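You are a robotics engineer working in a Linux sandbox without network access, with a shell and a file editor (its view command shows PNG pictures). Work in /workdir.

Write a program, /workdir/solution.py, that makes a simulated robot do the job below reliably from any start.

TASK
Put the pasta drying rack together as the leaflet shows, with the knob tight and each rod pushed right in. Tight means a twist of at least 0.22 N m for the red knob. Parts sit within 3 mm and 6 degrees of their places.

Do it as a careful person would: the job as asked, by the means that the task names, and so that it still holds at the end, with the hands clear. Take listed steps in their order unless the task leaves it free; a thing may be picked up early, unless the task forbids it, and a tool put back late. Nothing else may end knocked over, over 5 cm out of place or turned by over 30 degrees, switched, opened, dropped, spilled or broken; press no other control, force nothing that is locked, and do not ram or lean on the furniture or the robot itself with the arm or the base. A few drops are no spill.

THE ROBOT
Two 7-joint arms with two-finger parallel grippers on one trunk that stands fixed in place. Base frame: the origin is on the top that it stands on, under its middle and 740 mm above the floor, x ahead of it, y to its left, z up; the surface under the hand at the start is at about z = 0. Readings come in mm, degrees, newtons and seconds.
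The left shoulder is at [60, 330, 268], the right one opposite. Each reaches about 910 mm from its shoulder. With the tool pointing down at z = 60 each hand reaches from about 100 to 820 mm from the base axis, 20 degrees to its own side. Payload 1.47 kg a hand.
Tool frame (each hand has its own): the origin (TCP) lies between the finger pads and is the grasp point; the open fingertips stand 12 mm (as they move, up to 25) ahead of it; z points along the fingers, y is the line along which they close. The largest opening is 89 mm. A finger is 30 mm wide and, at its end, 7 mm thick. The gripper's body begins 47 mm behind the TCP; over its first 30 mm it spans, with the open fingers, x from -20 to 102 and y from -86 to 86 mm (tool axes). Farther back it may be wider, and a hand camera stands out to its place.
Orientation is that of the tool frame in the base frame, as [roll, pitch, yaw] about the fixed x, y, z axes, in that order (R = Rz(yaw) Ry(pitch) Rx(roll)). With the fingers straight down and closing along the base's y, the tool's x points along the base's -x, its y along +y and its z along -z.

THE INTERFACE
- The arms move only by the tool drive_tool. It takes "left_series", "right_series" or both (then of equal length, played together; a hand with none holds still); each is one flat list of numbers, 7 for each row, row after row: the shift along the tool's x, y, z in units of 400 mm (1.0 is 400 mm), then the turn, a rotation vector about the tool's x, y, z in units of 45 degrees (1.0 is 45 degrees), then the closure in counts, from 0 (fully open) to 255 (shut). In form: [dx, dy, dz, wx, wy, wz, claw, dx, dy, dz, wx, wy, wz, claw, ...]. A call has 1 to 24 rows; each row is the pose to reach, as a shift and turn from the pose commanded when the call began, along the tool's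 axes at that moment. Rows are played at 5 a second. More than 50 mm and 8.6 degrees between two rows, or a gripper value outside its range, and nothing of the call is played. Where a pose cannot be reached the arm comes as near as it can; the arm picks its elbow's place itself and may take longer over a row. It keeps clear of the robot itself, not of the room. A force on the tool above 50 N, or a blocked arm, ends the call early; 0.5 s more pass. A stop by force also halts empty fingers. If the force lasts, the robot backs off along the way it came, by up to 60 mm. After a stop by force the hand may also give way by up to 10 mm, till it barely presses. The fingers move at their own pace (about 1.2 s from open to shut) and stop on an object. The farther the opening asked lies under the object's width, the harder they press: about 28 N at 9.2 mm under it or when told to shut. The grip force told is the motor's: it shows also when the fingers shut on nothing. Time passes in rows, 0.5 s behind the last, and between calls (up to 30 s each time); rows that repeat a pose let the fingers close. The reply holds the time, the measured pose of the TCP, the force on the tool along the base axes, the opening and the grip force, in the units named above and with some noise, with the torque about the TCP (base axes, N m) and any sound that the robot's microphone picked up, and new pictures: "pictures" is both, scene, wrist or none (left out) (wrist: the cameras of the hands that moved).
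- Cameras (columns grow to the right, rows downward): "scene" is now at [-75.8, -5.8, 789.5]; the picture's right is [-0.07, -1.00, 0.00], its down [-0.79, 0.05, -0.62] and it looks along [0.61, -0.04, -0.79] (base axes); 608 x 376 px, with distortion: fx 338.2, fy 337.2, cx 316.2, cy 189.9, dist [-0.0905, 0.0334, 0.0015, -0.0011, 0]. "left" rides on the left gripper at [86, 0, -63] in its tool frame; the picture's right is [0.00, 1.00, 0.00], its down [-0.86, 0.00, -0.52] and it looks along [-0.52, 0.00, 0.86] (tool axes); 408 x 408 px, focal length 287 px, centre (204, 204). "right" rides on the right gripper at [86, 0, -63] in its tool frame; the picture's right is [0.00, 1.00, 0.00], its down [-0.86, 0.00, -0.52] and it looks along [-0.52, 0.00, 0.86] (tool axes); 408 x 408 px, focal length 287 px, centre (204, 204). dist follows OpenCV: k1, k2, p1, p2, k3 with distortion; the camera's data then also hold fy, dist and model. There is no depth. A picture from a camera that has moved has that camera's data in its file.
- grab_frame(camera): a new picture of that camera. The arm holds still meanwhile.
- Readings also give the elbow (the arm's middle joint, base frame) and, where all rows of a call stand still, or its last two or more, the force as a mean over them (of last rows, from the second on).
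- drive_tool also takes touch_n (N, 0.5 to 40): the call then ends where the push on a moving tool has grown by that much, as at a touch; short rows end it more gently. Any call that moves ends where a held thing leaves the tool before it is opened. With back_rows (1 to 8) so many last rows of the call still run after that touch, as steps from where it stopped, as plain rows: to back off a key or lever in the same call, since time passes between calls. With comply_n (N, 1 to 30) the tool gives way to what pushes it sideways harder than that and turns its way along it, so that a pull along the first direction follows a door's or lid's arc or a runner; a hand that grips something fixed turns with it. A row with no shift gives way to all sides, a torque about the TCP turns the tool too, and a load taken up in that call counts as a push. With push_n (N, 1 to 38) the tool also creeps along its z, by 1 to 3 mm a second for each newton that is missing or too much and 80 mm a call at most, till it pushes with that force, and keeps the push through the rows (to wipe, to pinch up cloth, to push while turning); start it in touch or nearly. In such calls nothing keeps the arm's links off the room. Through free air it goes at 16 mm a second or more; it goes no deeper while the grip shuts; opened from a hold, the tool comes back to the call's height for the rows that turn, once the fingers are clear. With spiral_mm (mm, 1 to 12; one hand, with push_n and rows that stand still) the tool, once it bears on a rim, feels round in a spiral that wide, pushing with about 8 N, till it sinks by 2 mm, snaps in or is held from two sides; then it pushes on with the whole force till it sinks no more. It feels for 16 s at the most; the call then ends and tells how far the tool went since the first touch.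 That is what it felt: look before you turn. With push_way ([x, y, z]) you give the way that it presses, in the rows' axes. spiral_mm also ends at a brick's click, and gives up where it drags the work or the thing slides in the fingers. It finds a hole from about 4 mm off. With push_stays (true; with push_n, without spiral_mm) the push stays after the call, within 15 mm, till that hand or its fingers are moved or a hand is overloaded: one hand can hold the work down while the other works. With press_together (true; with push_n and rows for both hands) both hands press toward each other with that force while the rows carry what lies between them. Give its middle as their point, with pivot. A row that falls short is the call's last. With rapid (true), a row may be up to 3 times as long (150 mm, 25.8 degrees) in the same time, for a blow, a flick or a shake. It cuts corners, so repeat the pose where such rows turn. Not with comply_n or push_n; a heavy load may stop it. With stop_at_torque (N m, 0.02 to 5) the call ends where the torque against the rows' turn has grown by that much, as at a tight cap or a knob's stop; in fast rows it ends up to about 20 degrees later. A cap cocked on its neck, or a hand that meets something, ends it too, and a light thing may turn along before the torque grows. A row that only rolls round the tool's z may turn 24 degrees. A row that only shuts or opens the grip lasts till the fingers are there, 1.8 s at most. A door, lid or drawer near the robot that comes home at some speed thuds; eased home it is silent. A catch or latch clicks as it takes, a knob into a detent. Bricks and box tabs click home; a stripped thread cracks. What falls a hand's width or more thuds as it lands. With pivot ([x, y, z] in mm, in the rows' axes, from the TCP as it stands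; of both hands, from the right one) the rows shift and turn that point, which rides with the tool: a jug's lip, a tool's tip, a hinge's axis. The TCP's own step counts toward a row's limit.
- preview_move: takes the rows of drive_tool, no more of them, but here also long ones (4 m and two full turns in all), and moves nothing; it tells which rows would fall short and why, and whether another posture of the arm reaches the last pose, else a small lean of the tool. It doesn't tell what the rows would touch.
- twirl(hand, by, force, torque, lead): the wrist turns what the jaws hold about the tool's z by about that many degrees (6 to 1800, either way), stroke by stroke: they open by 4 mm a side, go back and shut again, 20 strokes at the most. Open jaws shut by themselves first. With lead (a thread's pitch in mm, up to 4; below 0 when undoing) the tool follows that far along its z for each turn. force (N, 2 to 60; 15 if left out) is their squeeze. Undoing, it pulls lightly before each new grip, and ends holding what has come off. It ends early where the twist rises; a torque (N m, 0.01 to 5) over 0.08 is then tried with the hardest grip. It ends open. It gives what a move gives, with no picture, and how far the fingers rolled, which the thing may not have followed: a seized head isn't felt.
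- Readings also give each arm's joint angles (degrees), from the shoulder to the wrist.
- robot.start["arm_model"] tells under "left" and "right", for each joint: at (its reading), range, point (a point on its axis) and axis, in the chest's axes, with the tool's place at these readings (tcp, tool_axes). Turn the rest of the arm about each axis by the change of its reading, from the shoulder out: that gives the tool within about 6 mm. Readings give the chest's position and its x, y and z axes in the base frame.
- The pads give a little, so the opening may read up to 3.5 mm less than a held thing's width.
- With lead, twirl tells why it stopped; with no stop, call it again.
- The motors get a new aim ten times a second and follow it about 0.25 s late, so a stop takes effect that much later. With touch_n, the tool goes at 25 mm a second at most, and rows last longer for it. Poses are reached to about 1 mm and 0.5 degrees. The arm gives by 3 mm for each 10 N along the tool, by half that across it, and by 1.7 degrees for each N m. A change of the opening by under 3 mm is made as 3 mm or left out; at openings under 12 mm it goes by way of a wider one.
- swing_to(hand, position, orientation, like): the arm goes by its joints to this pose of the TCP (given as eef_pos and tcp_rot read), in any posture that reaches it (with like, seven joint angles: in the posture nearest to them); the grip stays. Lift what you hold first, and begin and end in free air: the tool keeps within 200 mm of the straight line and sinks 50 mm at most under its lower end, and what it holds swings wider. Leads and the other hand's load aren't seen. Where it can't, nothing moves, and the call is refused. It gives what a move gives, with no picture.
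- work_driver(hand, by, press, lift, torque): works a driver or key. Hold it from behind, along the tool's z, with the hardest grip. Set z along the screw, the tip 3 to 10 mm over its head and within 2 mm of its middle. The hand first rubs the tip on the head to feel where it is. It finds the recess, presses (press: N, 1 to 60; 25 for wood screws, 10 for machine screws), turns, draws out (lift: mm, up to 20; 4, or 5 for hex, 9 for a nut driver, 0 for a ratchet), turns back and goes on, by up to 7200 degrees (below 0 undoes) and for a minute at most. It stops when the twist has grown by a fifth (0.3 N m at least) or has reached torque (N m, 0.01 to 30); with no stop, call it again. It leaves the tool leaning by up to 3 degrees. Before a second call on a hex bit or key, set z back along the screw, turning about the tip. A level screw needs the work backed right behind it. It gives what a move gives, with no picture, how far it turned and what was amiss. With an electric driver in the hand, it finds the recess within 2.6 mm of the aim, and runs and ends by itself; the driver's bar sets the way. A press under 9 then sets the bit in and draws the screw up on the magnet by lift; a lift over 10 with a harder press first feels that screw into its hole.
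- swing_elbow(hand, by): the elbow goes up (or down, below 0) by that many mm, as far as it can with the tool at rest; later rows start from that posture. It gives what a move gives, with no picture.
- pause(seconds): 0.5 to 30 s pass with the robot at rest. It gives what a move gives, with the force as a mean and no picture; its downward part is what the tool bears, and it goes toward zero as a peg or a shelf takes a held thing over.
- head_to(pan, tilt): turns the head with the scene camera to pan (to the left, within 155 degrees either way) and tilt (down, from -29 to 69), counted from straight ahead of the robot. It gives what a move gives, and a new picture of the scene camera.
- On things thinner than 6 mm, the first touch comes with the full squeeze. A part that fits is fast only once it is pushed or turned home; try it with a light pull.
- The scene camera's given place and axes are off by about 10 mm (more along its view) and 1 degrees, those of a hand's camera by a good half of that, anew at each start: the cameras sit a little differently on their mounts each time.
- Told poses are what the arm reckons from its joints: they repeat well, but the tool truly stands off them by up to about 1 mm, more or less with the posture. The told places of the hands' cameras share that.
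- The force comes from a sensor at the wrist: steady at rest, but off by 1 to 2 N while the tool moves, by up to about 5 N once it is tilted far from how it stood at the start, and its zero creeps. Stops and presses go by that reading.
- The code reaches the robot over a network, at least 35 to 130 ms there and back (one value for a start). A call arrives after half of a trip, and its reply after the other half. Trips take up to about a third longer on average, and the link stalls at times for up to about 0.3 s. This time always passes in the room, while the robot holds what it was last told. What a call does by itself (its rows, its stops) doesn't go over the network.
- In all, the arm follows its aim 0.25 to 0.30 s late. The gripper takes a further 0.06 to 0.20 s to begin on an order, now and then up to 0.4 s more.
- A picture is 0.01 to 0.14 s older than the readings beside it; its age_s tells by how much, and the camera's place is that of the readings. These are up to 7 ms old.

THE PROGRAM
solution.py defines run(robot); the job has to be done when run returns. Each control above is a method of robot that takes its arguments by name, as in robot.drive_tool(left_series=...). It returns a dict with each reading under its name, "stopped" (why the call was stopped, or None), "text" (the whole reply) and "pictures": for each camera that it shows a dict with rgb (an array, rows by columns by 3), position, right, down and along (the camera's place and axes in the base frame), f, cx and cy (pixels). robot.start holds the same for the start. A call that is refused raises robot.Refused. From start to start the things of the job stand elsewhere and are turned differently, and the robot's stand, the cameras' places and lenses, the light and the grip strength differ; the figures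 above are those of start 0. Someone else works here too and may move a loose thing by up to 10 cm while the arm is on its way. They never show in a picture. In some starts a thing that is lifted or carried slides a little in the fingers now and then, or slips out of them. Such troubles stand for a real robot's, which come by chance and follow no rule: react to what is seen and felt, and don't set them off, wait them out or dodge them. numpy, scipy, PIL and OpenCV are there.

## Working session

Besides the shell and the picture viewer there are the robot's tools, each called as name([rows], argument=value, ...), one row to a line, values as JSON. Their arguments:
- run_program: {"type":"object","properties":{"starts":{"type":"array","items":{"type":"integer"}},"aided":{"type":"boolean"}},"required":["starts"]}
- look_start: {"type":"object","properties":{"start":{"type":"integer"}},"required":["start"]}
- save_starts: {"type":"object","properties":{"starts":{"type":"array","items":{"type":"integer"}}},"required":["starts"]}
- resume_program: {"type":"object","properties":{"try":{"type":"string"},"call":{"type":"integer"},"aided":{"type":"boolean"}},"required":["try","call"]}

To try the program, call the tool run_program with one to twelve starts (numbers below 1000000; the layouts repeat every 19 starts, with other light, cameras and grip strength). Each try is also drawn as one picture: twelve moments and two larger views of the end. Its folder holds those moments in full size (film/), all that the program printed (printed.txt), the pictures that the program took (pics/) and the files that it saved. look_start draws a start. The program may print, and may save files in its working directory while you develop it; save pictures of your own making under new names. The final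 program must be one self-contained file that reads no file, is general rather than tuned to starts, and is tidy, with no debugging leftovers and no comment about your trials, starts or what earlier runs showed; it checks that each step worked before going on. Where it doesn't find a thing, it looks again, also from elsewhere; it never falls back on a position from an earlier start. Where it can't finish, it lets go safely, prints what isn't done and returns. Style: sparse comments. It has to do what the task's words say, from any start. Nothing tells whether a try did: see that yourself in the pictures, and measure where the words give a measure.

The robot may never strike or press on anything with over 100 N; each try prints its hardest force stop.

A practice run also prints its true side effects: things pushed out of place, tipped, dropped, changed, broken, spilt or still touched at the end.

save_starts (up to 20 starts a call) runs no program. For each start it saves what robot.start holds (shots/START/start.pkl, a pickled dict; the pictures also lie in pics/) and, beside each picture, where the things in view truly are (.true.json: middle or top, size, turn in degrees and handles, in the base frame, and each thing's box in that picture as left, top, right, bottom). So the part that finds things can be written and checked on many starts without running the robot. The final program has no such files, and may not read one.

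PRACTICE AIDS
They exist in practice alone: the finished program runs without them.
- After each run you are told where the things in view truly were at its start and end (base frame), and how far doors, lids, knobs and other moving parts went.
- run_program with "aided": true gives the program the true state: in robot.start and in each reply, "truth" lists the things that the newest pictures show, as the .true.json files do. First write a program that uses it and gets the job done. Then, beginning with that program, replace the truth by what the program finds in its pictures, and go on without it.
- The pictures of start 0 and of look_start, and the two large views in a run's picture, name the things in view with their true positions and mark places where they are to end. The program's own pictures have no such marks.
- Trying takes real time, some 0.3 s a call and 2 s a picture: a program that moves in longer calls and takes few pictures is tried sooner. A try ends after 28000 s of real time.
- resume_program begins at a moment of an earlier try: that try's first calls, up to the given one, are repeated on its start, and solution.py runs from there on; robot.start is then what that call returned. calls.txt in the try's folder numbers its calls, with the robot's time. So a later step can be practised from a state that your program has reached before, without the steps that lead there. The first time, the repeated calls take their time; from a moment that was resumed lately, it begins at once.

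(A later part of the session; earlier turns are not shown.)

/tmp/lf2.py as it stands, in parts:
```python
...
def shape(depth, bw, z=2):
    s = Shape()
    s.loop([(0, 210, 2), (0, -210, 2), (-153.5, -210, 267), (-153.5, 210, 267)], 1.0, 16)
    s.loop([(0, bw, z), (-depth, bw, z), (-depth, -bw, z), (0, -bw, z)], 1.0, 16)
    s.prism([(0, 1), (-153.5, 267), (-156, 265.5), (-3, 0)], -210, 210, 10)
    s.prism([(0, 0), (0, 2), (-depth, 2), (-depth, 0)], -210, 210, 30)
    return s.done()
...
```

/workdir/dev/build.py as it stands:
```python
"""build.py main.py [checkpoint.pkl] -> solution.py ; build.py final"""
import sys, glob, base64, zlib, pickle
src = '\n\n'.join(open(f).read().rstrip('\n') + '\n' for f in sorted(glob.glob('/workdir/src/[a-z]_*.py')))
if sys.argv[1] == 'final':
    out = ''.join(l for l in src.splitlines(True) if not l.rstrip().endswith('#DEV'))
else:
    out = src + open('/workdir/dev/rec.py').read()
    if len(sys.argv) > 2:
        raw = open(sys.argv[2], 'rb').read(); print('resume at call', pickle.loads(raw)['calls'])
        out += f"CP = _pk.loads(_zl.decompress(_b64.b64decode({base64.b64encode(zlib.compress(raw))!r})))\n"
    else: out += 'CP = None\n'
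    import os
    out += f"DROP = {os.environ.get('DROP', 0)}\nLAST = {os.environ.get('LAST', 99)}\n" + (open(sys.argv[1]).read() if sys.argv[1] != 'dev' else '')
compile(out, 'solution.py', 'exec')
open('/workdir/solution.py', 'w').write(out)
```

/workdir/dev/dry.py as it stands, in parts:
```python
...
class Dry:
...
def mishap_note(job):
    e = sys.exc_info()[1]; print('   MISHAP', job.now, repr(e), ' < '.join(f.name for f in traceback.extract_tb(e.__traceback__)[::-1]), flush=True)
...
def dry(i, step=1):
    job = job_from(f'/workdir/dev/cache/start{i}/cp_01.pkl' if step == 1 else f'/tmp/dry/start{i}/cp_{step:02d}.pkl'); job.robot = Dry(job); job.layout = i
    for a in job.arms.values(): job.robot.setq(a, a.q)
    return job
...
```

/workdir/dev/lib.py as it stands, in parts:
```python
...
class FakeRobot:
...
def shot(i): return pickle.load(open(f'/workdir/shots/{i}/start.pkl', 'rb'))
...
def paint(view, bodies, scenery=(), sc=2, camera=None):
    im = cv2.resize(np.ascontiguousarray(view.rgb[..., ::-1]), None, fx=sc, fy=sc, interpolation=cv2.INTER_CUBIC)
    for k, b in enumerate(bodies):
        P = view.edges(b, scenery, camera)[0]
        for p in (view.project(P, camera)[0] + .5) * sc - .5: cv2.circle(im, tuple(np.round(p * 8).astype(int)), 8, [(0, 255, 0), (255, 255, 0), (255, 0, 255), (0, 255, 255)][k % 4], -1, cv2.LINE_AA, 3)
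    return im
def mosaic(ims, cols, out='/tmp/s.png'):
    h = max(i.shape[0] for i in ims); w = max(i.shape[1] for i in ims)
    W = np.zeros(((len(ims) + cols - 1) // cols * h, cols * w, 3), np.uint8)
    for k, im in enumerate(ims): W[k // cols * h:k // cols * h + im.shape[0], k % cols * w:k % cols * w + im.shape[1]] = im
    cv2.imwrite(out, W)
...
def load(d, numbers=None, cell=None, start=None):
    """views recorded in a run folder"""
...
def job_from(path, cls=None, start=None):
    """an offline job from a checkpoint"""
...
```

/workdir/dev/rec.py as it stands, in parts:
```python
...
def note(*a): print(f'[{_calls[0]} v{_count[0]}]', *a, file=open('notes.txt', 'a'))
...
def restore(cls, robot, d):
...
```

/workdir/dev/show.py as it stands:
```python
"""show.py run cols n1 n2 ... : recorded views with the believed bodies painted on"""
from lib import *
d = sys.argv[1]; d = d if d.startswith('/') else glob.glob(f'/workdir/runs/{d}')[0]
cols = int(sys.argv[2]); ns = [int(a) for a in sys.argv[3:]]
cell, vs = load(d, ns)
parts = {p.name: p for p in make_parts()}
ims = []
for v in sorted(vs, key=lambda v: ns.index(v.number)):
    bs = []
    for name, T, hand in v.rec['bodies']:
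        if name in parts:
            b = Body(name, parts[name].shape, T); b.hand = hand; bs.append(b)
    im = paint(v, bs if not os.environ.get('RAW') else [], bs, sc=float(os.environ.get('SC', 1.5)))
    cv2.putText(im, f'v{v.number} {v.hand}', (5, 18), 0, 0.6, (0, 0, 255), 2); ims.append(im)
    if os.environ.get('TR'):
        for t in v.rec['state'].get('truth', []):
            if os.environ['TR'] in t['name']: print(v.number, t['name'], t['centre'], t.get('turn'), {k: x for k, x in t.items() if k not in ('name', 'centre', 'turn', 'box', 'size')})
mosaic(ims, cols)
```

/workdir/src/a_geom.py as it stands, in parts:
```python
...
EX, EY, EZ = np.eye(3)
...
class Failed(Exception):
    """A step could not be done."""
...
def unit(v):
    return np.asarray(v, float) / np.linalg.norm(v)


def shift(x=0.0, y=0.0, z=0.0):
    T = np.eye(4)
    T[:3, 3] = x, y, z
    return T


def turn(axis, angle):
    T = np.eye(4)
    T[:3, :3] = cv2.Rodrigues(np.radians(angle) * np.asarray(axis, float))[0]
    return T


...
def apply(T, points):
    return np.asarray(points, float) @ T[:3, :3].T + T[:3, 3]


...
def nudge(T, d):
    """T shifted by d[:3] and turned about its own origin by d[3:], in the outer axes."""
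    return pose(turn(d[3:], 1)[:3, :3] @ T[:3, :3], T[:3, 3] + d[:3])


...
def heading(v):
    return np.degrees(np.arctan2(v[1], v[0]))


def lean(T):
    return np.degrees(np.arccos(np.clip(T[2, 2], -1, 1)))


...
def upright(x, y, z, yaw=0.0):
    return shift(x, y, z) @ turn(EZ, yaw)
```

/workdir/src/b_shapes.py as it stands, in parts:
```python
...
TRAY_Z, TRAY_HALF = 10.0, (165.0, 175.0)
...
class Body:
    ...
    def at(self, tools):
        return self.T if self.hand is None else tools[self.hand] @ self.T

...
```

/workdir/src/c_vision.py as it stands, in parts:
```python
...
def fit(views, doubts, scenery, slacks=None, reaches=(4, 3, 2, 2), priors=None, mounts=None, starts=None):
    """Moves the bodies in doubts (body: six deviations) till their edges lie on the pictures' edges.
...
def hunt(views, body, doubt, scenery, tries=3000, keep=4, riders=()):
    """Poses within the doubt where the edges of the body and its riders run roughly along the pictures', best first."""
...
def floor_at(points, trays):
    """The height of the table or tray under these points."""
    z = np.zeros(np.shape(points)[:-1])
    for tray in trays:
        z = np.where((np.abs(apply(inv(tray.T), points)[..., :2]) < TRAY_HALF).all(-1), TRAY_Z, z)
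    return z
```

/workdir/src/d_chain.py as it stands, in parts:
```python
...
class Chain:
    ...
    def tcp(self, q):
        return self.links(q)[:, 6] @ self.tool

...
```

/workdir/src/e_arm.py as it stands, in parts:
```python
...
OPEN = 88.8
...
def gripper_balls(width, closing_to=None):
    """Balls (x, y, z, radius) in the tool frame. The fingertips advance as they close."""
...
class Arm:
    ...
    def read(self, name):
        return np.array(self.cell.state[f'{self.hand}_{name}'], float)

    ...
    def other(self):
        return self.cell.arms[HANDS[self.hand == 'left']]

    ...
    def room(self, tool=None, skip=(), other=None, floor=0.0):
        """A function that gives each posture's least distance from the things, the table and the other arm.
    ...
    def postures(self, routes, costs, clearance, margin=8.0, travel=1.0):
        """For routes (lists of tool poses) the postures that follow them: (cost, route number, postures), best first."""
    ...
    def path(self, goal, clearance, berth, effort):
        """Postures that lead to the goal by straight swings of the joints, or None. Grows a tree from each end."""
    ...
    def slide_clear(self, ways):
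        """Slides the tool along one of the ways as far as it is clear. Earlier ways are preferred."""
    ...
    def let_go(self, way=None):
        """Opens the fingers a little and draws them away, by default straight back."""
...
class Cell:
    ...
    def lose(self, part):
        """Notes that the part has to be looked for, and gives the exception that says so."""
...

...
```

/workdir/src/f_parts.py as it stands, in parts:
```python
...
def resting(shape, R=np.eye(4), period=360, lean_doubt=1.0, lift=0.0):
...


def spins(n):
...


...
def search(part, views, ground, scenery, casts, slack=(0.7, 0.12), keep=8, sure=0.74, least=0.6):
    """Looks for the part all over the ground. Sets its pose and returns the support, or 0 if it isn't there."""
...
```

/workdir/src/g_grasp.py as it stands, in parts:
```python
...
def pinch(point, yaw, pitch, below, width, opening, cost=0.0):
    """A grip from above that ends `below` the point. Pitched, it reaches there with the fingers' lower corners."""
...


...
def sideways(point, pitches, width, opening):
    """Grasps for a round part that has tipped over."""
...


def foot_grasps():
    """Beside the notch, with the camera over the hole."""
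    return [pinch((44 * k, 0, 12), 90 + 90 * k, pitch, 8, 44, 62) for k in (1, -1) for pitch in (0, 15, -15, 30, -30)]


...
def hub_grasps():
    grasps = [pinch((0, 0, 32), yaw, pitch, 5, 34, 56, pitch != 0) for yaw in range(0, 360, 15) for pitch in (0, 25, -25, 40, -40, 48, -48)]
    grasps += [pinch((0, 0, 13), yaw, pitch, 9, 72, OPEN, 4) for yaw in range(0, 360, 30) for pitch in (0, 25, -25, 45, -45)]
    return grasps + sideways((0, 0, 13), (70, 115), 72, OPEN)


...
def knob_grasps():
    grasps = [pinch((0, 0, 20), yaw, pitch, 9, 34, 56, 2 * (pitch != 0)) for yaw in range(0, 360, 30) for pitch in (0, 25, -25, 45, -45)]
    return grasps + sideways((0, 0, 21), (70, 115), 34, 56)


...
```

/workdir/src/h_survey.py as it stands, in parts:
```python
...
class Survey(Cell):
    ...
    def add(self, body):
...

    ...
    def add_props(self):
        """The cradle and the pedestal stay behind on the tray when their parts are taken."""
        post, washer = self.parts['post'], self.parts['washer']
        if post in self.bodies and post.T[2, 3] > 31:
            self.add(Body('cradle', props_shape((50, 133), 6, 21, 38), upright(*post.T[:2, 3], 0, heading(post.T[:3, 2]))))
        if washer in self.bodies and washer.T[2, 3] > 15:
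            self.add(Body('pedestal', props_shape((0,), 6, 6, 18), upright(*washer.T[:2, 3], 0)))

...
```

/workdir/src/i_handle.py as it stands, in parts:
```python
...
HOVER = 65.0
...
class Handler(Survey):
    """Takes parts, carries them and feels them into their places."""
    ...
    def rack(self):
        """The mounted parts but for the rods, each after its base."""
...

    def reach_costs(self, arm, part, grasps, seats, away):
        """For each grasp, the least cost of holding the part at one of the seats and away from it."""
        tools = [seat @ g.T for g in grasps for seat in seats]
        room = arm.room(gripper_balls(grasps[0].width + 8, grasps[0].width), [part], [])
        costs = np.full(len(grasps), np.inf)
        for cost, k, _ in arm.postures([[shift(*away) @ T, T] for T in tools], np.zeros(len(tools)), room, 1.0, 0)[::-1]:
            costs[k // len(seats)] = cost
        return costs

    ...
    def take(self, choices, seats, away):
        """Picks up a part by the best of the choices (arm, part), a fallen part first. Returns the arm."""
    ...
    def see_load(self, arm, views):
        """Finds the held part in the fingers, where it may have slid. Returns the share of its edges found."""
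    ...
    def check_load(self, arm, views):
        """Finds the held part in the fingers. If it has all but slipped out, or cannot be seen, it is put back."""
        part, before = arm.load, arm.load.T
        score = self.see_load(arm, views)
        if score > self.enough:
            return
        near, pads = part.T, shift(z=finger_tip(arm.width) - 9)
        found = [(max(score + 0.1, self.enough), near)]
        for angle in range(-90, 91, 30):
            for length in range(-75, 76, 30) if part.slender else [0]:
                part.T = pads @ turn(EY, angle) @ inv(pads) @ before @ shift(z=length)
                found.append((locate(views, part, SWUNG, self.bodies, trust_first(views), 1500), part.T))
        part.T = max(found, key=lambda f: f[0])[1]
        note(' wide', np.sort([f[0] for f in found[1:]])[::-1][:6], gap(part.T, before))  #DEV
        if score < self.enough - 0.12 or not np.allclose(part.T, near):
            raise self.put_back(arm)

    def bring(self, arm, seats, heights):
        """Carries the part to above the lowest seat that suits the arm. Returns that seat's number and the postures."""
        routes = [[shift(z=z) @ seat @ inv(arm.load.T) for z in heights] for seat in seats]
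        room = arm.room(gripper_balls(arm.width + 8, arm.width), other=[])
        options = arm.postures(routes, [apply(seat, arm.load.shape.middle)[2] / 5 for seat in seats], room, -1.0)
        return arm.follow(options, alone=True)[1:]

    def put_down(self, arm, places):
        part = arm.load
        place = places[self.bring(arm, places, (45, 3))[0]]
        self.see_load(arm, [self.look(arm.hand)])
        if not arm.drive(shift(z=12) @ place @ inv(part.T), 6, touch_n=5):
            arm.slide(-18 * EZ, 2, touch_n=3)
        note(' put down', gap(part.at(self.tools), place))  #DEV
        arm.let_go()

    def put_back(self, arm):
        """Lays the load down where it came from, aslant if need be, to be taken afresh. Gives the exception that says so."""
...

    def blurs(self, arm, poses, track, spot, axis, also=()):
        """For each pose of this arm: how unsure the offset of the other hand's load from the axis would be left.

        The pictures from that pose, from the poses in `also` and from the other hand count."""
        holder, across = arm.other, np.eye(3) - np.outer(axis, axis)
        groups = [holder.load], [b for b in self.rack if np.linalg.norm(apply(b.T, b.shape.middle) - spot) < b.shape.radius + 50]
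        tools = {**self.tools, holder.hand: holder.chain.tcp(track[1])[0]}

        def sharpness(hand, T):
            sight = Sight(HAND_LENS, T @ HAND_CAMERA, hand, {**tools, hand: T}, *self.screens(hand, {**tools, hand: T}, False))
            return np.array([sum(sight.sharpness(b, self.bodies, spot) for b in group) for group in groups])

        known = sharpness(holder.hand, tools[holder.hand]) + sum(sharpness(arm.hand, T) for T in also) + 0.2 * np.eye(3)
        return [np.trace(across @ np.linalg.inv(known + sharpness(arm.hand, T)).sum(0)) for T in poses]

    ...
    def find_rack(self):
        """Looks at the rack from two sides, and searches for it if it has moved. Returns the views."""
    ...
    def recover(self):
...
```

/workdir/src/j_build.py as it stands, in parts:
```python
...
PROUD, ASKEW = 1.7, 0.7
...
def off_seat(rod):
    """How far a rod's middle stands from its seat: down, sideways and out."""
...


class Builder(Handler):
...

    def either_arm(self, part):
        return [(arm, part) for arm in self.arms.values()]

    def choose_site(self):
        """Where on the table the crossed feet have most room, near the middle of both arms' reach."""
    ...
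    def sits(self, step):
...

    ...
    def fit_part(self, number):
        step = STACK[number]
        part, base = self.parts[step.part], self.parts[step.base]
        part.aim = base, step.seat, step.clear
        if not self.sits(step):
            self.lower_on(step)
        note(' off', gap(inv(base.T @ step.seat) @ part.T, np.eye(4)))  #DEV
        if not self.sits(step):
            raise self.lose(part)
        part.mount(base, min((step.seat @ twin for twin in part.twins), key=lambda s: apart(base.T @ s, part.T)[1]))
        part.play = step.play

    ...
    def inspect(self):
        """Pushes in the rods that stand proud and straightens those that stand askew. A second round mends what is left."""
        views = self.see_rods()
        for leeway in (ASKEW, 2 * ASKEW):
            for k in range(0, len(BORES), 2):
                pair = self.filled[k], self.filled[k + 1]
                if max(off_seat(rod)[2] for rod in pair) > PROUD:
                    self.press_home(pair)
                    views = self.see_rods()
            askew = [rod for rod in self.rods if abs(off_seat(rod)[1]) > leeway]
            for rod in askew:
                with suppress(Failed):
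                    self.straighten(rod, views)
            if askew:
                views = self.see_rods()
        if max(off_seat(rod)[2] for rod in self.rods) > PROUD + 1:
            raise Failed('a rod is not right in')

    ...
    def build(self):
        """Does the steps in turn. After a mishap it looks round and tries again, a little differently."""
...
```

```bash
cd /workdir/dev; cat > t107.py <<'EOF'
from lib import *
import re
d='/workdir/runs/059_start107'
job=job_from(d+'/cp_18.pkl')
cell,vs=load(d,[198,199],cell=job)
rod=job.parts['rod 8']
for name,T,hand in vs[0].rec['bodies']:
    if name=='rod 8': rod.T,rod.hand=T,hand
foot=job.rack[0]; old=foot.T; print('was',old[:3,3],heading(old[:3,0]))
t0=time.time()
best=[]
riders=job.rack[1:]+list(job.filled.values())
for yaw in range(-60,61,20):
    foot.T=old@turn(EZ,yaw)
    for T in hunt(vs,foot,(25,25,0.5,0.3,0.3,8),job.bodies,4000,2,riders):
        foot.T=T
        f=fit(vs,{p:(p.play if p is not foot else (8,8,1,1,1,5)) for p in job.rack},job.bodies,[(1,.15)]*2,(5,4,3))
        sh,vi=np.array(list(f.values())).T; best.append((sh@vi/vi.sum(),foot.T))
best.sort(key=lambda b:-b[0])
for s,T in best[:4]: print(f'{s:.2f}',T[:3,3],f'{heading(T[:3,0]):.0f} lean {lean(T):.1f}')
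print(time.time()-t0)
foot.T=best[0][1]
rod.T=rod.T@nudge(np.eye(4),np.zeros(6))
t=open(d+'/log.txt').read()
blocks={int(b.split()[0]):b for b in re.split(r'\n(?=\d+ [a-z_]+ \{)', t)}
Q={n:np.array(eval(re.search(r'left_joint angles: (\[.*\])',blocks[n])[1])) for n in (634,635,636,638,641,642)}
arm=job.arms['left']
print('score',job.see_load(arm,vs))
try: 
    job.put_back=lambda a: Failed('x'); job.check_load(arm,vs)
except Failed: pass
print('rod ends',apply(rod.at(job.tools),[(0,0,65),(0,0,-65)]).round())
for r in job.filled.values(): print(apply(r.T,(0,0,65)).round(),end='')
print()
c=arm.room(floor=TRAY_Z)
q=np.linspace(Q[638],Q[641],12); print(c(q).round())
print((arm.chain.tcp(q)@rod.T@[0,0,-65,1])[:,:3].round()[::2]); print((arm.chain.tcp(q)@rod.T@[0,0,65,1])[:,:3].round()[::2])
mosaic([paint(v,[*job.rack,*job.filled.values(),rod],job.bodies,sc=1.6) for v in vs],2)
EOF
OMP_NUM_THREADS=1 python3 t107.py
```

```text
was [479.75  37.77  -0.13] 133.59893536491106
0.28 [533.89  23.16   0.91] 90 lean 0.3
0.28 [531.64  23.28   0.46] 89 lean 1.0
0.27 [529.28  22.35  -0.49] 89 lean 1.1
0.26 [532.8   20.14   0.61] -180 lean 0.7
13.062421083450317
 width 9.5 in hand 0.29 0.32 [0. 0. 0. 0. 0. 0.]
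score 0.38
 width 9.5 in hand 0.29 0.32 [0. 0. 0. 0. 0. 0.]
 wide [0.68 0.66 0.65 0.61 0.59 0.59] [-24.89  -1.97  67.41   0.39  67.9    2.11]
rod ends [[623.  27. 221.]
 [571. -27. 114.]]
[533. 178. 172.][ 531. -133.  172.][379.  26. 169.][688.  21. 172.][646. 128. 225.][419. -83. 223.][427. 135. 225.]
[  6.   0.  -2. -14.  -6. -13.   0.  20.  39.  38.  37.  34.]
[[572. -26. 115.]
 [576.   4.  98.]
 [581.  34.  85.]
 [586.  63.  73.]
 [591.  92.  64.]
 [597. 122.  58.]]
[[623.  27. 221.]
 [630.  63. 201.]
 [635.  99. 183.]
 [639. 134. 168.]
 [642. 170. 155.]
 [644. 206. 145.]]
```

```bash
cd /workdir; grep -n "KNOB_HEAD =" -A2 src/b_shapes.py; grep -n "def finger_tip" -A3 src/b_shapes.py; sed -n '/^class _Enough/,$p' dev/rec.py | head -75; cd dev; RAW=1 SC=1.3 OMP_NUM_THREADS=1 python3 show.py 059_start165 3 92 93 94
```

```text
9:KNOB_HEAD = [(10.5, 9.5), (16, 15.5), (17, 25), (13.5, 30), (6, 32)]
10-
11-
252:def finger_tip(width):
253-    """How far the fingertips stand ahead of the TCP at this opening."""
254-    return float(np.interp(width, [0, 19, 37, 54, 72, 89], [24.6, 25.2, 24.7, 22.5, 18.6, 12.7]))
255-
class _Enough(BaseException): pass
_t0 = _time.time()
def dev_job(job): return job if CP is None else restore(Builder, job.robot, CP)
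def begin(job, name):
    n = len(job.done)
    note('==', n, name, f"t={job.state['t']:.0f} real={_time.time() - _t0:.0f} cpu={_time.process_time():.0f} rss={__import__('resource').getrusage(0).ru_maxrss >> 10}")
    if not job.dither: checkpoint(job, f'{n:02d}')
    if n >= LAST:
        job.clear_away = lambda: None
        raise _Enough
def mishap_note(job):
    import traceback, sys
    e = sys.exc_info()[1]
    note('MISHAP', repr(e), '|', job.state.get('stopped'), '|', ' < '.join(f.name for f in traceback.extract_tb(e.__traceback__)[::-1]))
    checkpoint(job, f'm{_calls[0]}')
_run = run
def run(robot):
    try: _run(robot)
    except _Enough: pass
    except Exception:
        import traceback
        note(traceback.format_exc()); raise

# drop test: lets go of a carried part at a random moment
_act = Arm.act; _drop = {}
def _drop_act(self, name, **k):
    part = self.load
    if DROP and part:
        rng = _drop.setdefault('rng', np.random.default_rng(int(abs(self.cell.robot.start['left_eef_pos'][0]) * 1000) + int(_t0)))
        if part.name not in _drop: _drop[part.name] = int(rng.integers(2, 8)) if rng.uniform() < DROP * (0.7 if 'foot' in part.name else 1) else -1
        _drop[part.name] -= 1
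        if _drop[part.name] == 0:
            note('DROPPING', part.name, 'from', part.at(self.cell.tools)[:3, 3])
            for claw in (int(255 * max(1 - (self.width + 12) / OPEN, 0)), 255):
                self.cell.call('drive_tool', **{f'{self.hand}_series': [0, 0, 0, 0, 0, 0, claw] * 2})
            self.check_hold()
    return _act(self, name, **k)
Arm.act = _drop_act

def pressed(job, pair, outs): pass
def true_rods(job, views):
    T = [t for v in views for t in getattr(v, 'truth', [])]; out = []
    for rod in job.filled.values():
        h = [t for t in T if t['name'] == rod.base.name]; c = [t for t in T if t['name'] == 'drying rod' and np.linalg.norm(t['centre'] - rod.T[:3, 3]) < 15]
        if not (h and c): out.append([np.nan] * 3); continue
        v = np.subtract(c[-1]['centre'], h[-1]['centre']); a = np.radians(wrap(heading(v) - h[-1]['yaw'] - FIRST_BORE[rod.base.name], 90)); r = np.hypot(*v[:2])
        out.append([r * np.cos(a) - 89, r * np.sin(a), v[2] + 6])
    if T: note('  true proud', np.array(out)[:, 0], 'askew', np.array(out)[:, 1], 'z', np.array(out)[:, 2], 'yaw err', np.array([wrap(heading(job.parts[n].T[:3, 0]) - t['yaw'], 90) for n in FIRST_BORE for t in [t for t in T if t['name'] == n][-1:]]))
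```

View /tmp/s.png

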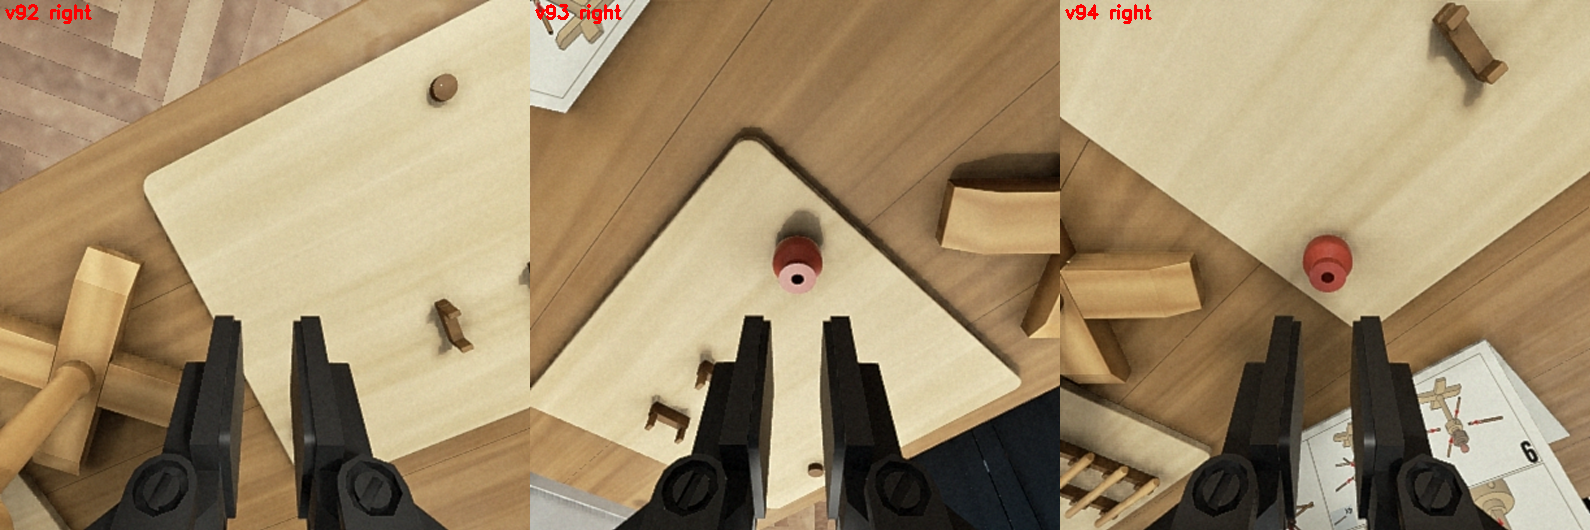

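```bash
cd /workdir; python3 - <<'EOF'
p='src/g_grasp.py'; s=open(p).read()
s=s.replace('''def foot_grasps():''','''def upturned(height, below, width, opening):
    """Grasps for a round part that stands on its head, slanted so that it can be laid on its side."""
    grasps = [pinch((0, 0, -height), yaw, pitch, below, width, opening) for yaw in range(0, 360, 30) for pitch in (45, -45, 30, -30)]
    return [g._replace(T=turn(EX, 180) @ g.T) for g in grasps]


def foot_grasps():''')
s=s.replace("return grasps + sideways((0, 0, 13), (70, 115), 72, OPEN)","return grasps + sideways((0, 0, 13), (70, 115), 72, OPEN) + upturned(13, 9, 72, OPEN)")
s=s.replace("return grasps + sideways((0, 0, 21), (70, 115), 34, 56)","return grasps + sideways((0, 0, 21), (70, 115), 34, 56) + upturned(20, 8, 34, 56)")
open(p,'w').write(s)

p='src/i_handle.py'; s=open(p).read()
s=s.replace('''        if score < self.enough - 0.12 or not np.allclose(part.T, near):
            raise self.put_back(arm)
''','''        if score < self.enough - 0.12 or not np.allclose(part.T, near):
            self.withdraw(arm)
            raise self.put_back(arm)

    def withdraw(self, arm):
        """Draws a load that has slid away from the rack, lengthwise, and looks whether it has shifted the rack."""
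        hang = unit(arm.T[:3, 3] - apply(arm.load.at(self.tools), arm.load.shape.middle) + 5 * EZ)
        arm.slide_clear([130 * hang, 130 * unit(hang + EZ), 130 * EZ])
        if arm.other.claw == 255:
            arm.other.let_go()
        with suppress(Failed):
            self.find_rack()
''')
s=s.replace('''        part = arm.load
        if arm.other.claw == 255:
            arm.other.let_go()
        lying = [part.origin''','''        part = arm.load
        lying = [part.origin''')
s=s.replace('''    def blurs(self''','''    def tip_over(self, part):
        """Lays a part that has landed on its head on its side, to be taken afresh. Gives the exception that says so."""
        spot = apply(part.T if part.origin is None else part.origin, part.shape.middle)
        lying = resting(part.shape, turn(EY, 90))[0]
        places = [upright(*spot[:2], floor_at(spot, self.trays), yaw) @ lying @ twin for yaw in range(0, 360, 60) for twin in part.twins]
        self.put_down(self.take(self.either_arm(part), places, 45 * EZ), places)
        return self.lose(part)

    def blurs(self''')
open(p,'w').write(s)

p='src/j_build.py'; s=open(p).read()
s=s.replace('''        part.aim = base, step.seat, step.clear
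        if not self.sits(step):
''','''        part.aim = base, step.seat, step.clear
        if part.at(self.tools)[2, 2] < -0.6:
            raise self.tip_over(part)
        if not self.sits(step):
''')
s=s.replace("if max(off_seat(rod)[2] for rod in pair) > PROUD:","if max(off_seat(rod)[2] for rod in pair) > PROUD + self.dither / 8:")
open(p,'w').write(s)
EOF
grep -n "put_back" src/*.py | cut -c1-140; sed -n '/^class Body/,/^def /p' src/*.py | head -50
```

```text
src/i_handle.py:130:            raise self.put_back(arm)
src/i_handle.py:157:    def put_back(self, arm):
src/j_build.py:201:            raise self.put_back(arm)
src/j_build.py:389:                    self.put_back(arm)
class Body:
    """A thing: T is its pose in the base frame, or in the tool frame of the hand that holds it.

    Once mounted, it moves with its `base`, in whose frame it stands at `place` and belongs at `seat`,
    and its play is about its `pivot`."""

    def __init__(self, name, shape, T=None):
        self.name, self.shape, self.place, self.pivot = name, shape, T, np.eye(4)
        self.hand = self.base = self.seat = None

    @property
    def T(self):
        return self.place if self.base is None else self.base.T @ self.place

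    @T.setter
    def T(self, T):
        self.place = T if self.base is None else inv(self.base.T) @ T

    def at(self, tools):
        return self.T if self.hand is None else tools[self.hand] @ self.T

    def mount(self, base, seat, pivot=np.eye(4)):
        T, self.base, self.seat, self.pivot = self.T, base, seat, pivot
        self.T = T


# ---------------------------------------------------------------- seeing

Support = namedtuple('Support', 'share visible')


class Sight:
    """A camera's pose and lens, and where the robot stands in its way."""

    def __init__(self, lens, camera, hand, tools, screens, balls):
        self.camera, self.hand, self.tools, self.screens, self.balls = camera, hand, tools, screens, balls
        self.focal = np.array([lens['f'], lens.get('fy', lens['f'])])
        self.centre = np.array([lens['cx'], lens['cy']]) - 0.5
        self.dist = np.array(lens.get('dist', np.zeros(5)), float)
        self.size = np.array(np.shape(lens['rgb'])[1::-1])

    def project(self, points, camera=None):
        """Pixels of the points, and which of them fall inside the picture."""
        q = apply(inv(self.camera if camera is None else camera), points)
        xy = q[..., :2] / np.maximum(q[..., 2:], 1)
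        r2 = (xy ** 2).sum(-1, keepdims=True)
        if self.dist.any():
            k1, k2, p1, p2, _ = self.dist
            skew = 2 * xy.prod(-1, keepdims=True) * [p1, p2] + (r2 + 2 * xy ** 2) * [p2, p1]
            xy = xy * (1 + k1 * r2 + k2 * r2 ** 2) + skew
```

```bash
cd /workdir/dev; cat > t_flip.py <<'EOF'
from dry import *
import dry as D
_b = lib.begin
def begin(job, name):
    _b(job, name)
    part = job.parts.get(name[12:])
    if part and part.name in ('pale hub', 'dark hub', 'knob') and not hasattr(part, 'flipped'):
        part.flipped = True; m = apply(part.T, part.shape.middle); part.origin = part.T
        rng = np.random.default_rng(job.layout)
        for _ in range(50):
            p = m + [*rng.normal(size=2) * 50, 0]
            if min(np.linalg.norm(apply(b.T, b.shape.skin)[:, :2] - p[:2], axis=1).min() for b in job.bodies if b is not part and b not in job.trays) > 50: break
        part.T = upright(*p[:2], floor_at(p, job.trays), rng.uniform(0, 360)) @ resting(part.shape, turn(EY, 180))[0]
    if name.startswith('tighten'): raise Failed('enough')
lib.begin = begin
lib.note = lambda *a: print('  ', *a, f'cpu {time.process_time():.0f}', flush=True) if a[0].startswith(('take knob', 'take pale', 'take dark', ' put down')) else None
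D.VERB = None
for arg in sys.argv[1:]:
    job = dry(int(arg), 4 if os.path.exists(f'/tmp/dry/start{arg}/cp_04.pkl') else 1); job.layout += 100
    try: job.build()
    except Failed as e: print(arg, e, 'rss', __import__("resource").getrusage(0).ru_maxrss >> 10)
EOF
export OMP_NUM_THREADS=1; (timeout 560 python3 t_flip.py 13 5 > /tmp/a.txt 2>&1 &); timeout 560 python3 t_flip.py 3 16 > /tmp/b.txt 2>&1; sleep 10; sed 's/  */ /g; s/\[ *-\?0\. .*\]//' /tmp/a.txt /tmp/b.txt | cut -c1-150
```

```text
 MISHAP fitting the pale hub Failed('the pale hub cannot be reached') take < tip_over < fit_part < build
 MISHAP fitting the pale hub Failed('the pale hub cannot be reached') take < tip_over < fit_part < build
 MISHAP fitting the pale hub Failed('the pale hub cannot be reached') take < tip_over < fit_part < build
 MISHAP fitting the pale hub Failed('the pale hub cannot be reached') take < tip_over < fit_part < build
 MISHAP fitting the pale hub Failed('the pale hub cannot be reached') take < tip_over < fit_part < build
 MISHAP fitting the pale hub Failed('the pale hub cannot be reached') take < tip_over < fit_part < build
 MISHAP fitting the pale hub Failed('the pale hub cannot be reached') take < tip_over < fit_part < build
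13 the pale hub cannot be reached rss 94
 take pale hub: right cost 3.9 w72 tilt 30 seen 0.80  cpu 7
 put down [-0.03 -0. 1.19 0. 0. -0. ] cpu 25
 MISHAP fitting the pale hub Failed('the pale hub is not where it should be') fit_part < build
 take pale hub: right cost 7.6 w34 tilt 44 seen 0.80  cpu 26
 take dark hub: right cost 3.7 w72 tilt 30 seen 0.80  cpu 58
 put down [-0.03 0. 1.2 -0. 0. 0. ] cpu 61
 MISHAP fitting the dark hub Failed('the dark hub is not where it should be') fit_part < build
 take dark hub: right cost 7.3 w34 tilt 50 seen 0.80  cpu 62
 MISHAP fitting the knob Failed('the knob cannot be reached') take < tip_over < fit_part < build
 MISHAP fitting the knob Failed('the knob cannot be reached') take < tip_over < fit_part < build
 MISHAP fitting the knob Failed('the knob cannot be reached') take < tip_over < fit_part < build
 MISHAP fitting the knob Failed('the knob cannot be reached') take < tip_over < fit_part < build
 MISHAP fitting the knob Failed('the knob cannot be reached') take < tip_over < fit_part < build
 MISHAP fitting the knob Failed('the knob cannot be reached') take < tip_over < fit_part < build
 MISHAP fitting the knob Failed('the knob cannot be reached') take < tip_over < fit_part < build
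5 the knob cannot be reached rss 209
 take pale hub: right cost 4.5 w72 tilt 30 seen 0.80  cpu 2
 put down [-0.03 -0.01 1.19 0. 0. -0. ] cpu 18
 MISHAP fitting the pale hub Failed('the pale hub is not where it should be') fit_part < build
 take pale hub: right cost 7.3 w34 tilt 52 seen 0.80  cpu 19
 take dark hub: right cost 4.4 w72 tilt 30 seen 0.80  cpu 48
 put down [-0.04 -0.02 1.18 0. 0. -0. ] cpu 60
 MISHAP fitting the dark hub Failed('the dark hub is not where it should be') fit_part < build
 take dark hub: right cost 7.9 w34 tilt 42 seen 0.80  cpu 63
 take knob: right cost 9.5 w34 tilt 45 seen 0.80  cpu 113
 put down [-0.03 0. 1.19 -0. 0. 0. ] cpu 120
 MISHAP fitting the knob Failed('the knob is not where it should be') fit_part < build
 take knob: right cost 13.1 w34 tilt 20 seen 0.80  cpu 121
3 enough rss 137
 take pale hub: right cost 3.9 w72 tilt 30 seen 0.80  cpu 131
 put down [-0.03 -0.01 1.19 0. 0. -0. ] cpu 140
 MISHAP fitting the pale hub Failed('the pale hub is not where it should be') fit_part < build
 take pale hub: right cost 7.7 w34 tilt 58 seen 0.80  cpu 143
 take dark hub: right cost 3.7 w72 tilt 30 seen 0.80  cpu 171
 put down [-0.03 -0.01 1.2 0. 0. -0. ] cpu 181
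 MISHAP fitting the dark hub Failed('the dark hub is not where it should be') fit_part < build
 take dark hub: right cost 7.2 w34 tilt 69 seen 0.80  cpu 183
 take knob: right cost 7.3 w34 tilt 45 seen 0.80  cpu 217
 put down [-0.03 -0.01 1.19 -0. 0. -0. ] cpu 220
 MISHAP fitting the knob Failed('the knob is not where it should be') fit_part < build
 take knob: right cost 12.5 w34 tilt 20 seen 0.80  cpu 221
16 enough rss 170
```

```bash
cd /workdir/dev; cat > t_flip2.py <<'EOF'
from dry import *
import glob
for lay, name in ((105, 'knob'), (113, 'pale hub')):
    f = f'/tmp/dry/start{lay}/cp_{8 if name == "knob" else 4:02d}.pkl'
    job = job_from(f.replace(str(lay), str(lay)), start=None) if 0 else None
    d = pickle.load(open(f, 'rb')); job_from('/workdir/dev/cache/start0/cp_01.pkl'); job = lib.restore(Builder, FakeRobot({**shot(lay - 100), **d['state']}), d); job.robot = Dry(job)
    part = job.parts[name]; m = apply(part.T, part.shape.middle); part.origin = part.T
    rng = np.random.default_rng(lay)
    for _ in range(50):
        p = m + [*rng.normal(size=2) * 50, 0]
        if min(np.linalg.norm(apply(b.T, b.shape.skin)[:, :2] - p[:2], axis=1).min() for b in job.bodies if b is not part and b not in job.trays) > 50: break
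    part.T = upright(*p[:2], floor_at(p, job.trays), rng.uniform(0, 360)) @ resting(part.shape, turn(EY, 180))[0]
    print(name, 'origin', m, 'now', p, floor_at(p, job.trays), [(b.name, b.T[:2, 3].round()) for b in job.bodies if b.name in ('cradle', 'pedestal')])
    arm = job.arms['right']
    G = [g for g in part.grasps if (part.T @ g.T)[2, 2] < -0.3]
    routes = [[part.T @ g.T @ shift(z=-HOVER), part.T @ g.T, shift(z=40) @ part.T @ g.T] for g in G]
    o = arm.postures(routes, np.zeros(len(G)), arm.room(gripper_balls(G[0].opening, G[0].width), [part], []), 1.0, 0.5)
    ks = sorted({k for _, k, _ in o}); print(len(G), 'pickable', len(ks), sorted({round(180 - lean(part.T @ G[k].T)) for k in ks}))
    lying = resting(part.shape, turn(EY, 90))[0]
    for nm, spot in (('origin', m), ('now', p), ('rack side', job.rack[0].T[:3, 3] + job.leaflet.T[:3, :3] @ (0, -160, 0))):
      for lift in (0, 4):
        places = [upright(*spot[:2], floor_at(spot, job.trays) + lift, yaw) @ lying @ twin for yaw in range(0, 360, 60) for twin in part.twins]
        if ks: print(nm, lift, np.isfinite(job.reach_costs(arm, part, [G[k] for k in ks[:14]], places, 45 * EZ)).sum())
EOF
OMP_NUM_THREADS=1 python3 t_flip2.py
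```

```text
knob origin [ 651.48 -239.59   25.4 ] now [ 648.31 -177.13   25.4 ] 10.0 [('cradle', array([ 464., -395.])), ('pedestal', array([ 638., -320.]))]
72 pickable 21 [30, 45]
origin 0 0
origin 4 8
now 0 0
now 4 8
rack side 0 0
rack side 4 4
pale hub origin [ 875.56 -302.6    28.5 ] now [ 955.25 -276.23   28.5 ] 0.0 [('cradle', array([ 748., -375.])), ('pedestal', array([ 818., -198.]))]
72 pickable 0 []
```

```bash
cd /workdir; python3 - <<'EOF'
p='src/g_grasp.py'; s=open(p).read()
s=s.replace("for yaw in range(0, 360, 30) for pitch in (45, -45, 30, -30)]","for yaw in range(0, 360, 45) for pitch in (45, -45, 30, -30)]")
open(p,'w').write(s)
p='src/i_handle.py'; s=open(p).read()
old=s[s.index("        spot = apply(part.T if part.origin is None"):s.index("        self.put_down(self.take(self.either_arm")]
s=s.replace(old,'''        spots = [apply(T, part.shape.middle) for T in (part.origin, part.at(self.tools)) if T is not None]
        lying = [resting(part.shape, turn(EY, 90) @ spin, lift=4)[0] for spin in spins(8)]
        places = [upright(*spot[:2], floor_at(spot, self.trays), yaw) @ T for spot in spots for yaw in range(0, 360, 60) for T in lying]
''')
# either_arm belongs with the handler now
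s=s.replace('''    def reach_costs(''','''    def either_arm(self, part):
        return [(arm, part) for arm in self.arms.values()]

    def reach_costs(''')
open(p,'w').write(s)
p='src/j_build.py'; s=open(p).read()
s=s.replace('''    def either_arm(self, part):
        return [(arm, part) for arm in self.arms.values()]

''','')
open(p,'w').write(s)
EOF
cd dev; sed -i 's/p = m + \[\*rng.normal(size=2) \* 50, 0\]/p = m + [*rng.normal(size=2) * 50, 0] + (job.rack[0].T[:3, 3] - m) * 0.25/' t_flip.py
export OMP_NUM_THREADS=1; (timeout 560 python3 t_flip.py 13 5 > /tmp/a.txt 2>&1 &); timeout 560 python3 t_flip.py 9 0 > /tmp/b.txt 2>&1; sleep 30; sed 's/  */ /g; s/\[ *-\?0\..*\]//' /tmp/a.txt /tmp/b.txt | grep -v "not where\|put down" | cut -c1-150
```

```text
 MISHAP fitting the pale hub Failed('the pale hub cannot be reached') take < tip_over < fit_part < build
 MISHAP fitting the pale hub Failed('the pale hub cannot be reached') take < tip_over < fit_part < build
 MISHAP fitting the pale hub Failed('the pale hub cannot be reached') take < tip_over < fit_part < build
 MISHAP fitting the pale hub Failed('the pale hub cannot be reached') take < tip_over < fit_part < build
 MISHAP fitting the pale hub Failed('the pale hub cannot be reached') take < tip_over < fit_part < build
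 MISHAP fitting the pale hub Failed('the pale hub cannot be reached') take < tip_over < fit_part < build
 MISHAP fitting the pale hub Failed('the pale hub cannot be reached') take < tip_over < fit_part < build
13 the pale hub cannot be reached rss 93
 take pale hub: right cost 4.1 w72 tilt 30 seen 0.80  cpu 10
 take pale hub: right cost 7.6 w34 tilt 52 seen 0.80  cpu 29
 take dark hub: right cost 3.7 w72 tilt 30 seen 0.80  cpu 63
 take dark hub: right cost 9.1 w34 tilt 58 seen 0.80  cpu 66
 take knob: right cost 5.9 w34 tilt 30 seen 0.80  cpu 109
 take knob: right cost 16.5 w34 tilt 25 seen 0.80  cpu 115
5 enough rss 182
 take pale hub: right cost 4.1 w72 tilt 30 seen 0.80  cpu 7
 take pale hub: right cost 6.7 w34 tilt 52 seen 0.80  cpu 18
 take dark hub: right cost 4.4 w72 tilt 30 seen 0.80  cpu 69
 take dark hub: right cost 8.0 w34 tilt 50 seen 0.80  cpu 78
 take knob: right cost 5.6 w34 tilt 30 seen 0.80  cpu 115
 take knob: right cost 12.1 w34 tilt 20 seen 0.80  cpu 125
9 enough rss 183
 take pale hub: right cost 3.7 w72 tilt 30 seen 0.80  cpu 142
 take pale hub: right cost 8.1 w34 tilt 44 seen 0.80  cpu 159
 take dark hub: right cost 3.7 w72 tilt 30 seen 0.80  cpu 199
 take dark hub: right cost 8.6 w34 tilt 65 seen 0.80  cpu 203
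 take knob: right cost 5.3 w34 tilt 30 seen 0.80  cpu 237
 take knob: right cost 12.1 w34 tilt 20 seen 0.80  cpu 241
0 enough rss 215
```

```bash
cd /workdir; cat > dev/m_flip.py <<'EOF'

def _lay(job, part, angle):
    spot = apply(part.T, part.shape.middle)
    lying = [resting(part.shape, turn(EY, angle) @ spin, lift=4 if angle == 90 else 0)[0] for spin in spins(8)]
    places = [upright(*spot[:2], floor_at(spot, job.trays), yaw) @ T for yaw in range(0, 360, 60) for T in lying]
    note('LAY', part.name, angle)
    job.put_down(job.take(job.either_arm(part), places, 45 * EZ), places); job.lose(part); job.recover()
_begin = begin; _flipped = set()
def begin(job, name):
    _begin(job, name)
    part = job.parts.get(name[12:])
    if part and part.name in ('pale hub', 'dark hub', 'knob') and part.name not in _flipped:
        _flipped.add(part.name)
        try:
            if not set(job.parts.values()) <= set(job.bodies): job.recover()
            _lay(job, part, 90); _lay(job, part, 180)
            note('LAID', part.name, part.T[:3, 2])
        except (Failed, job.robot.Refused): mishap_note(job)
_check = Handler.check_load
def _forced(self, arm, views):
    _check(self, arm, views)
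    key = arm.load.name[:3]
    if key in ('rod', 'pos') and key not in _flipped:
        _flipped.add(key); note('FORCED withdraw', arm.load.name)
        self.withdraw(arm); note('  withdrawn', arm.T[:3, 3])
        raise self.put_back(arm)
Handler.check_load = _forced
EOF
mkdir -p bak/ctx15b && cp src/*.py bak/ctx15b/; LAST=12 python3 dev/build.py dev/m_flip.py
```

```text
(no output)
```

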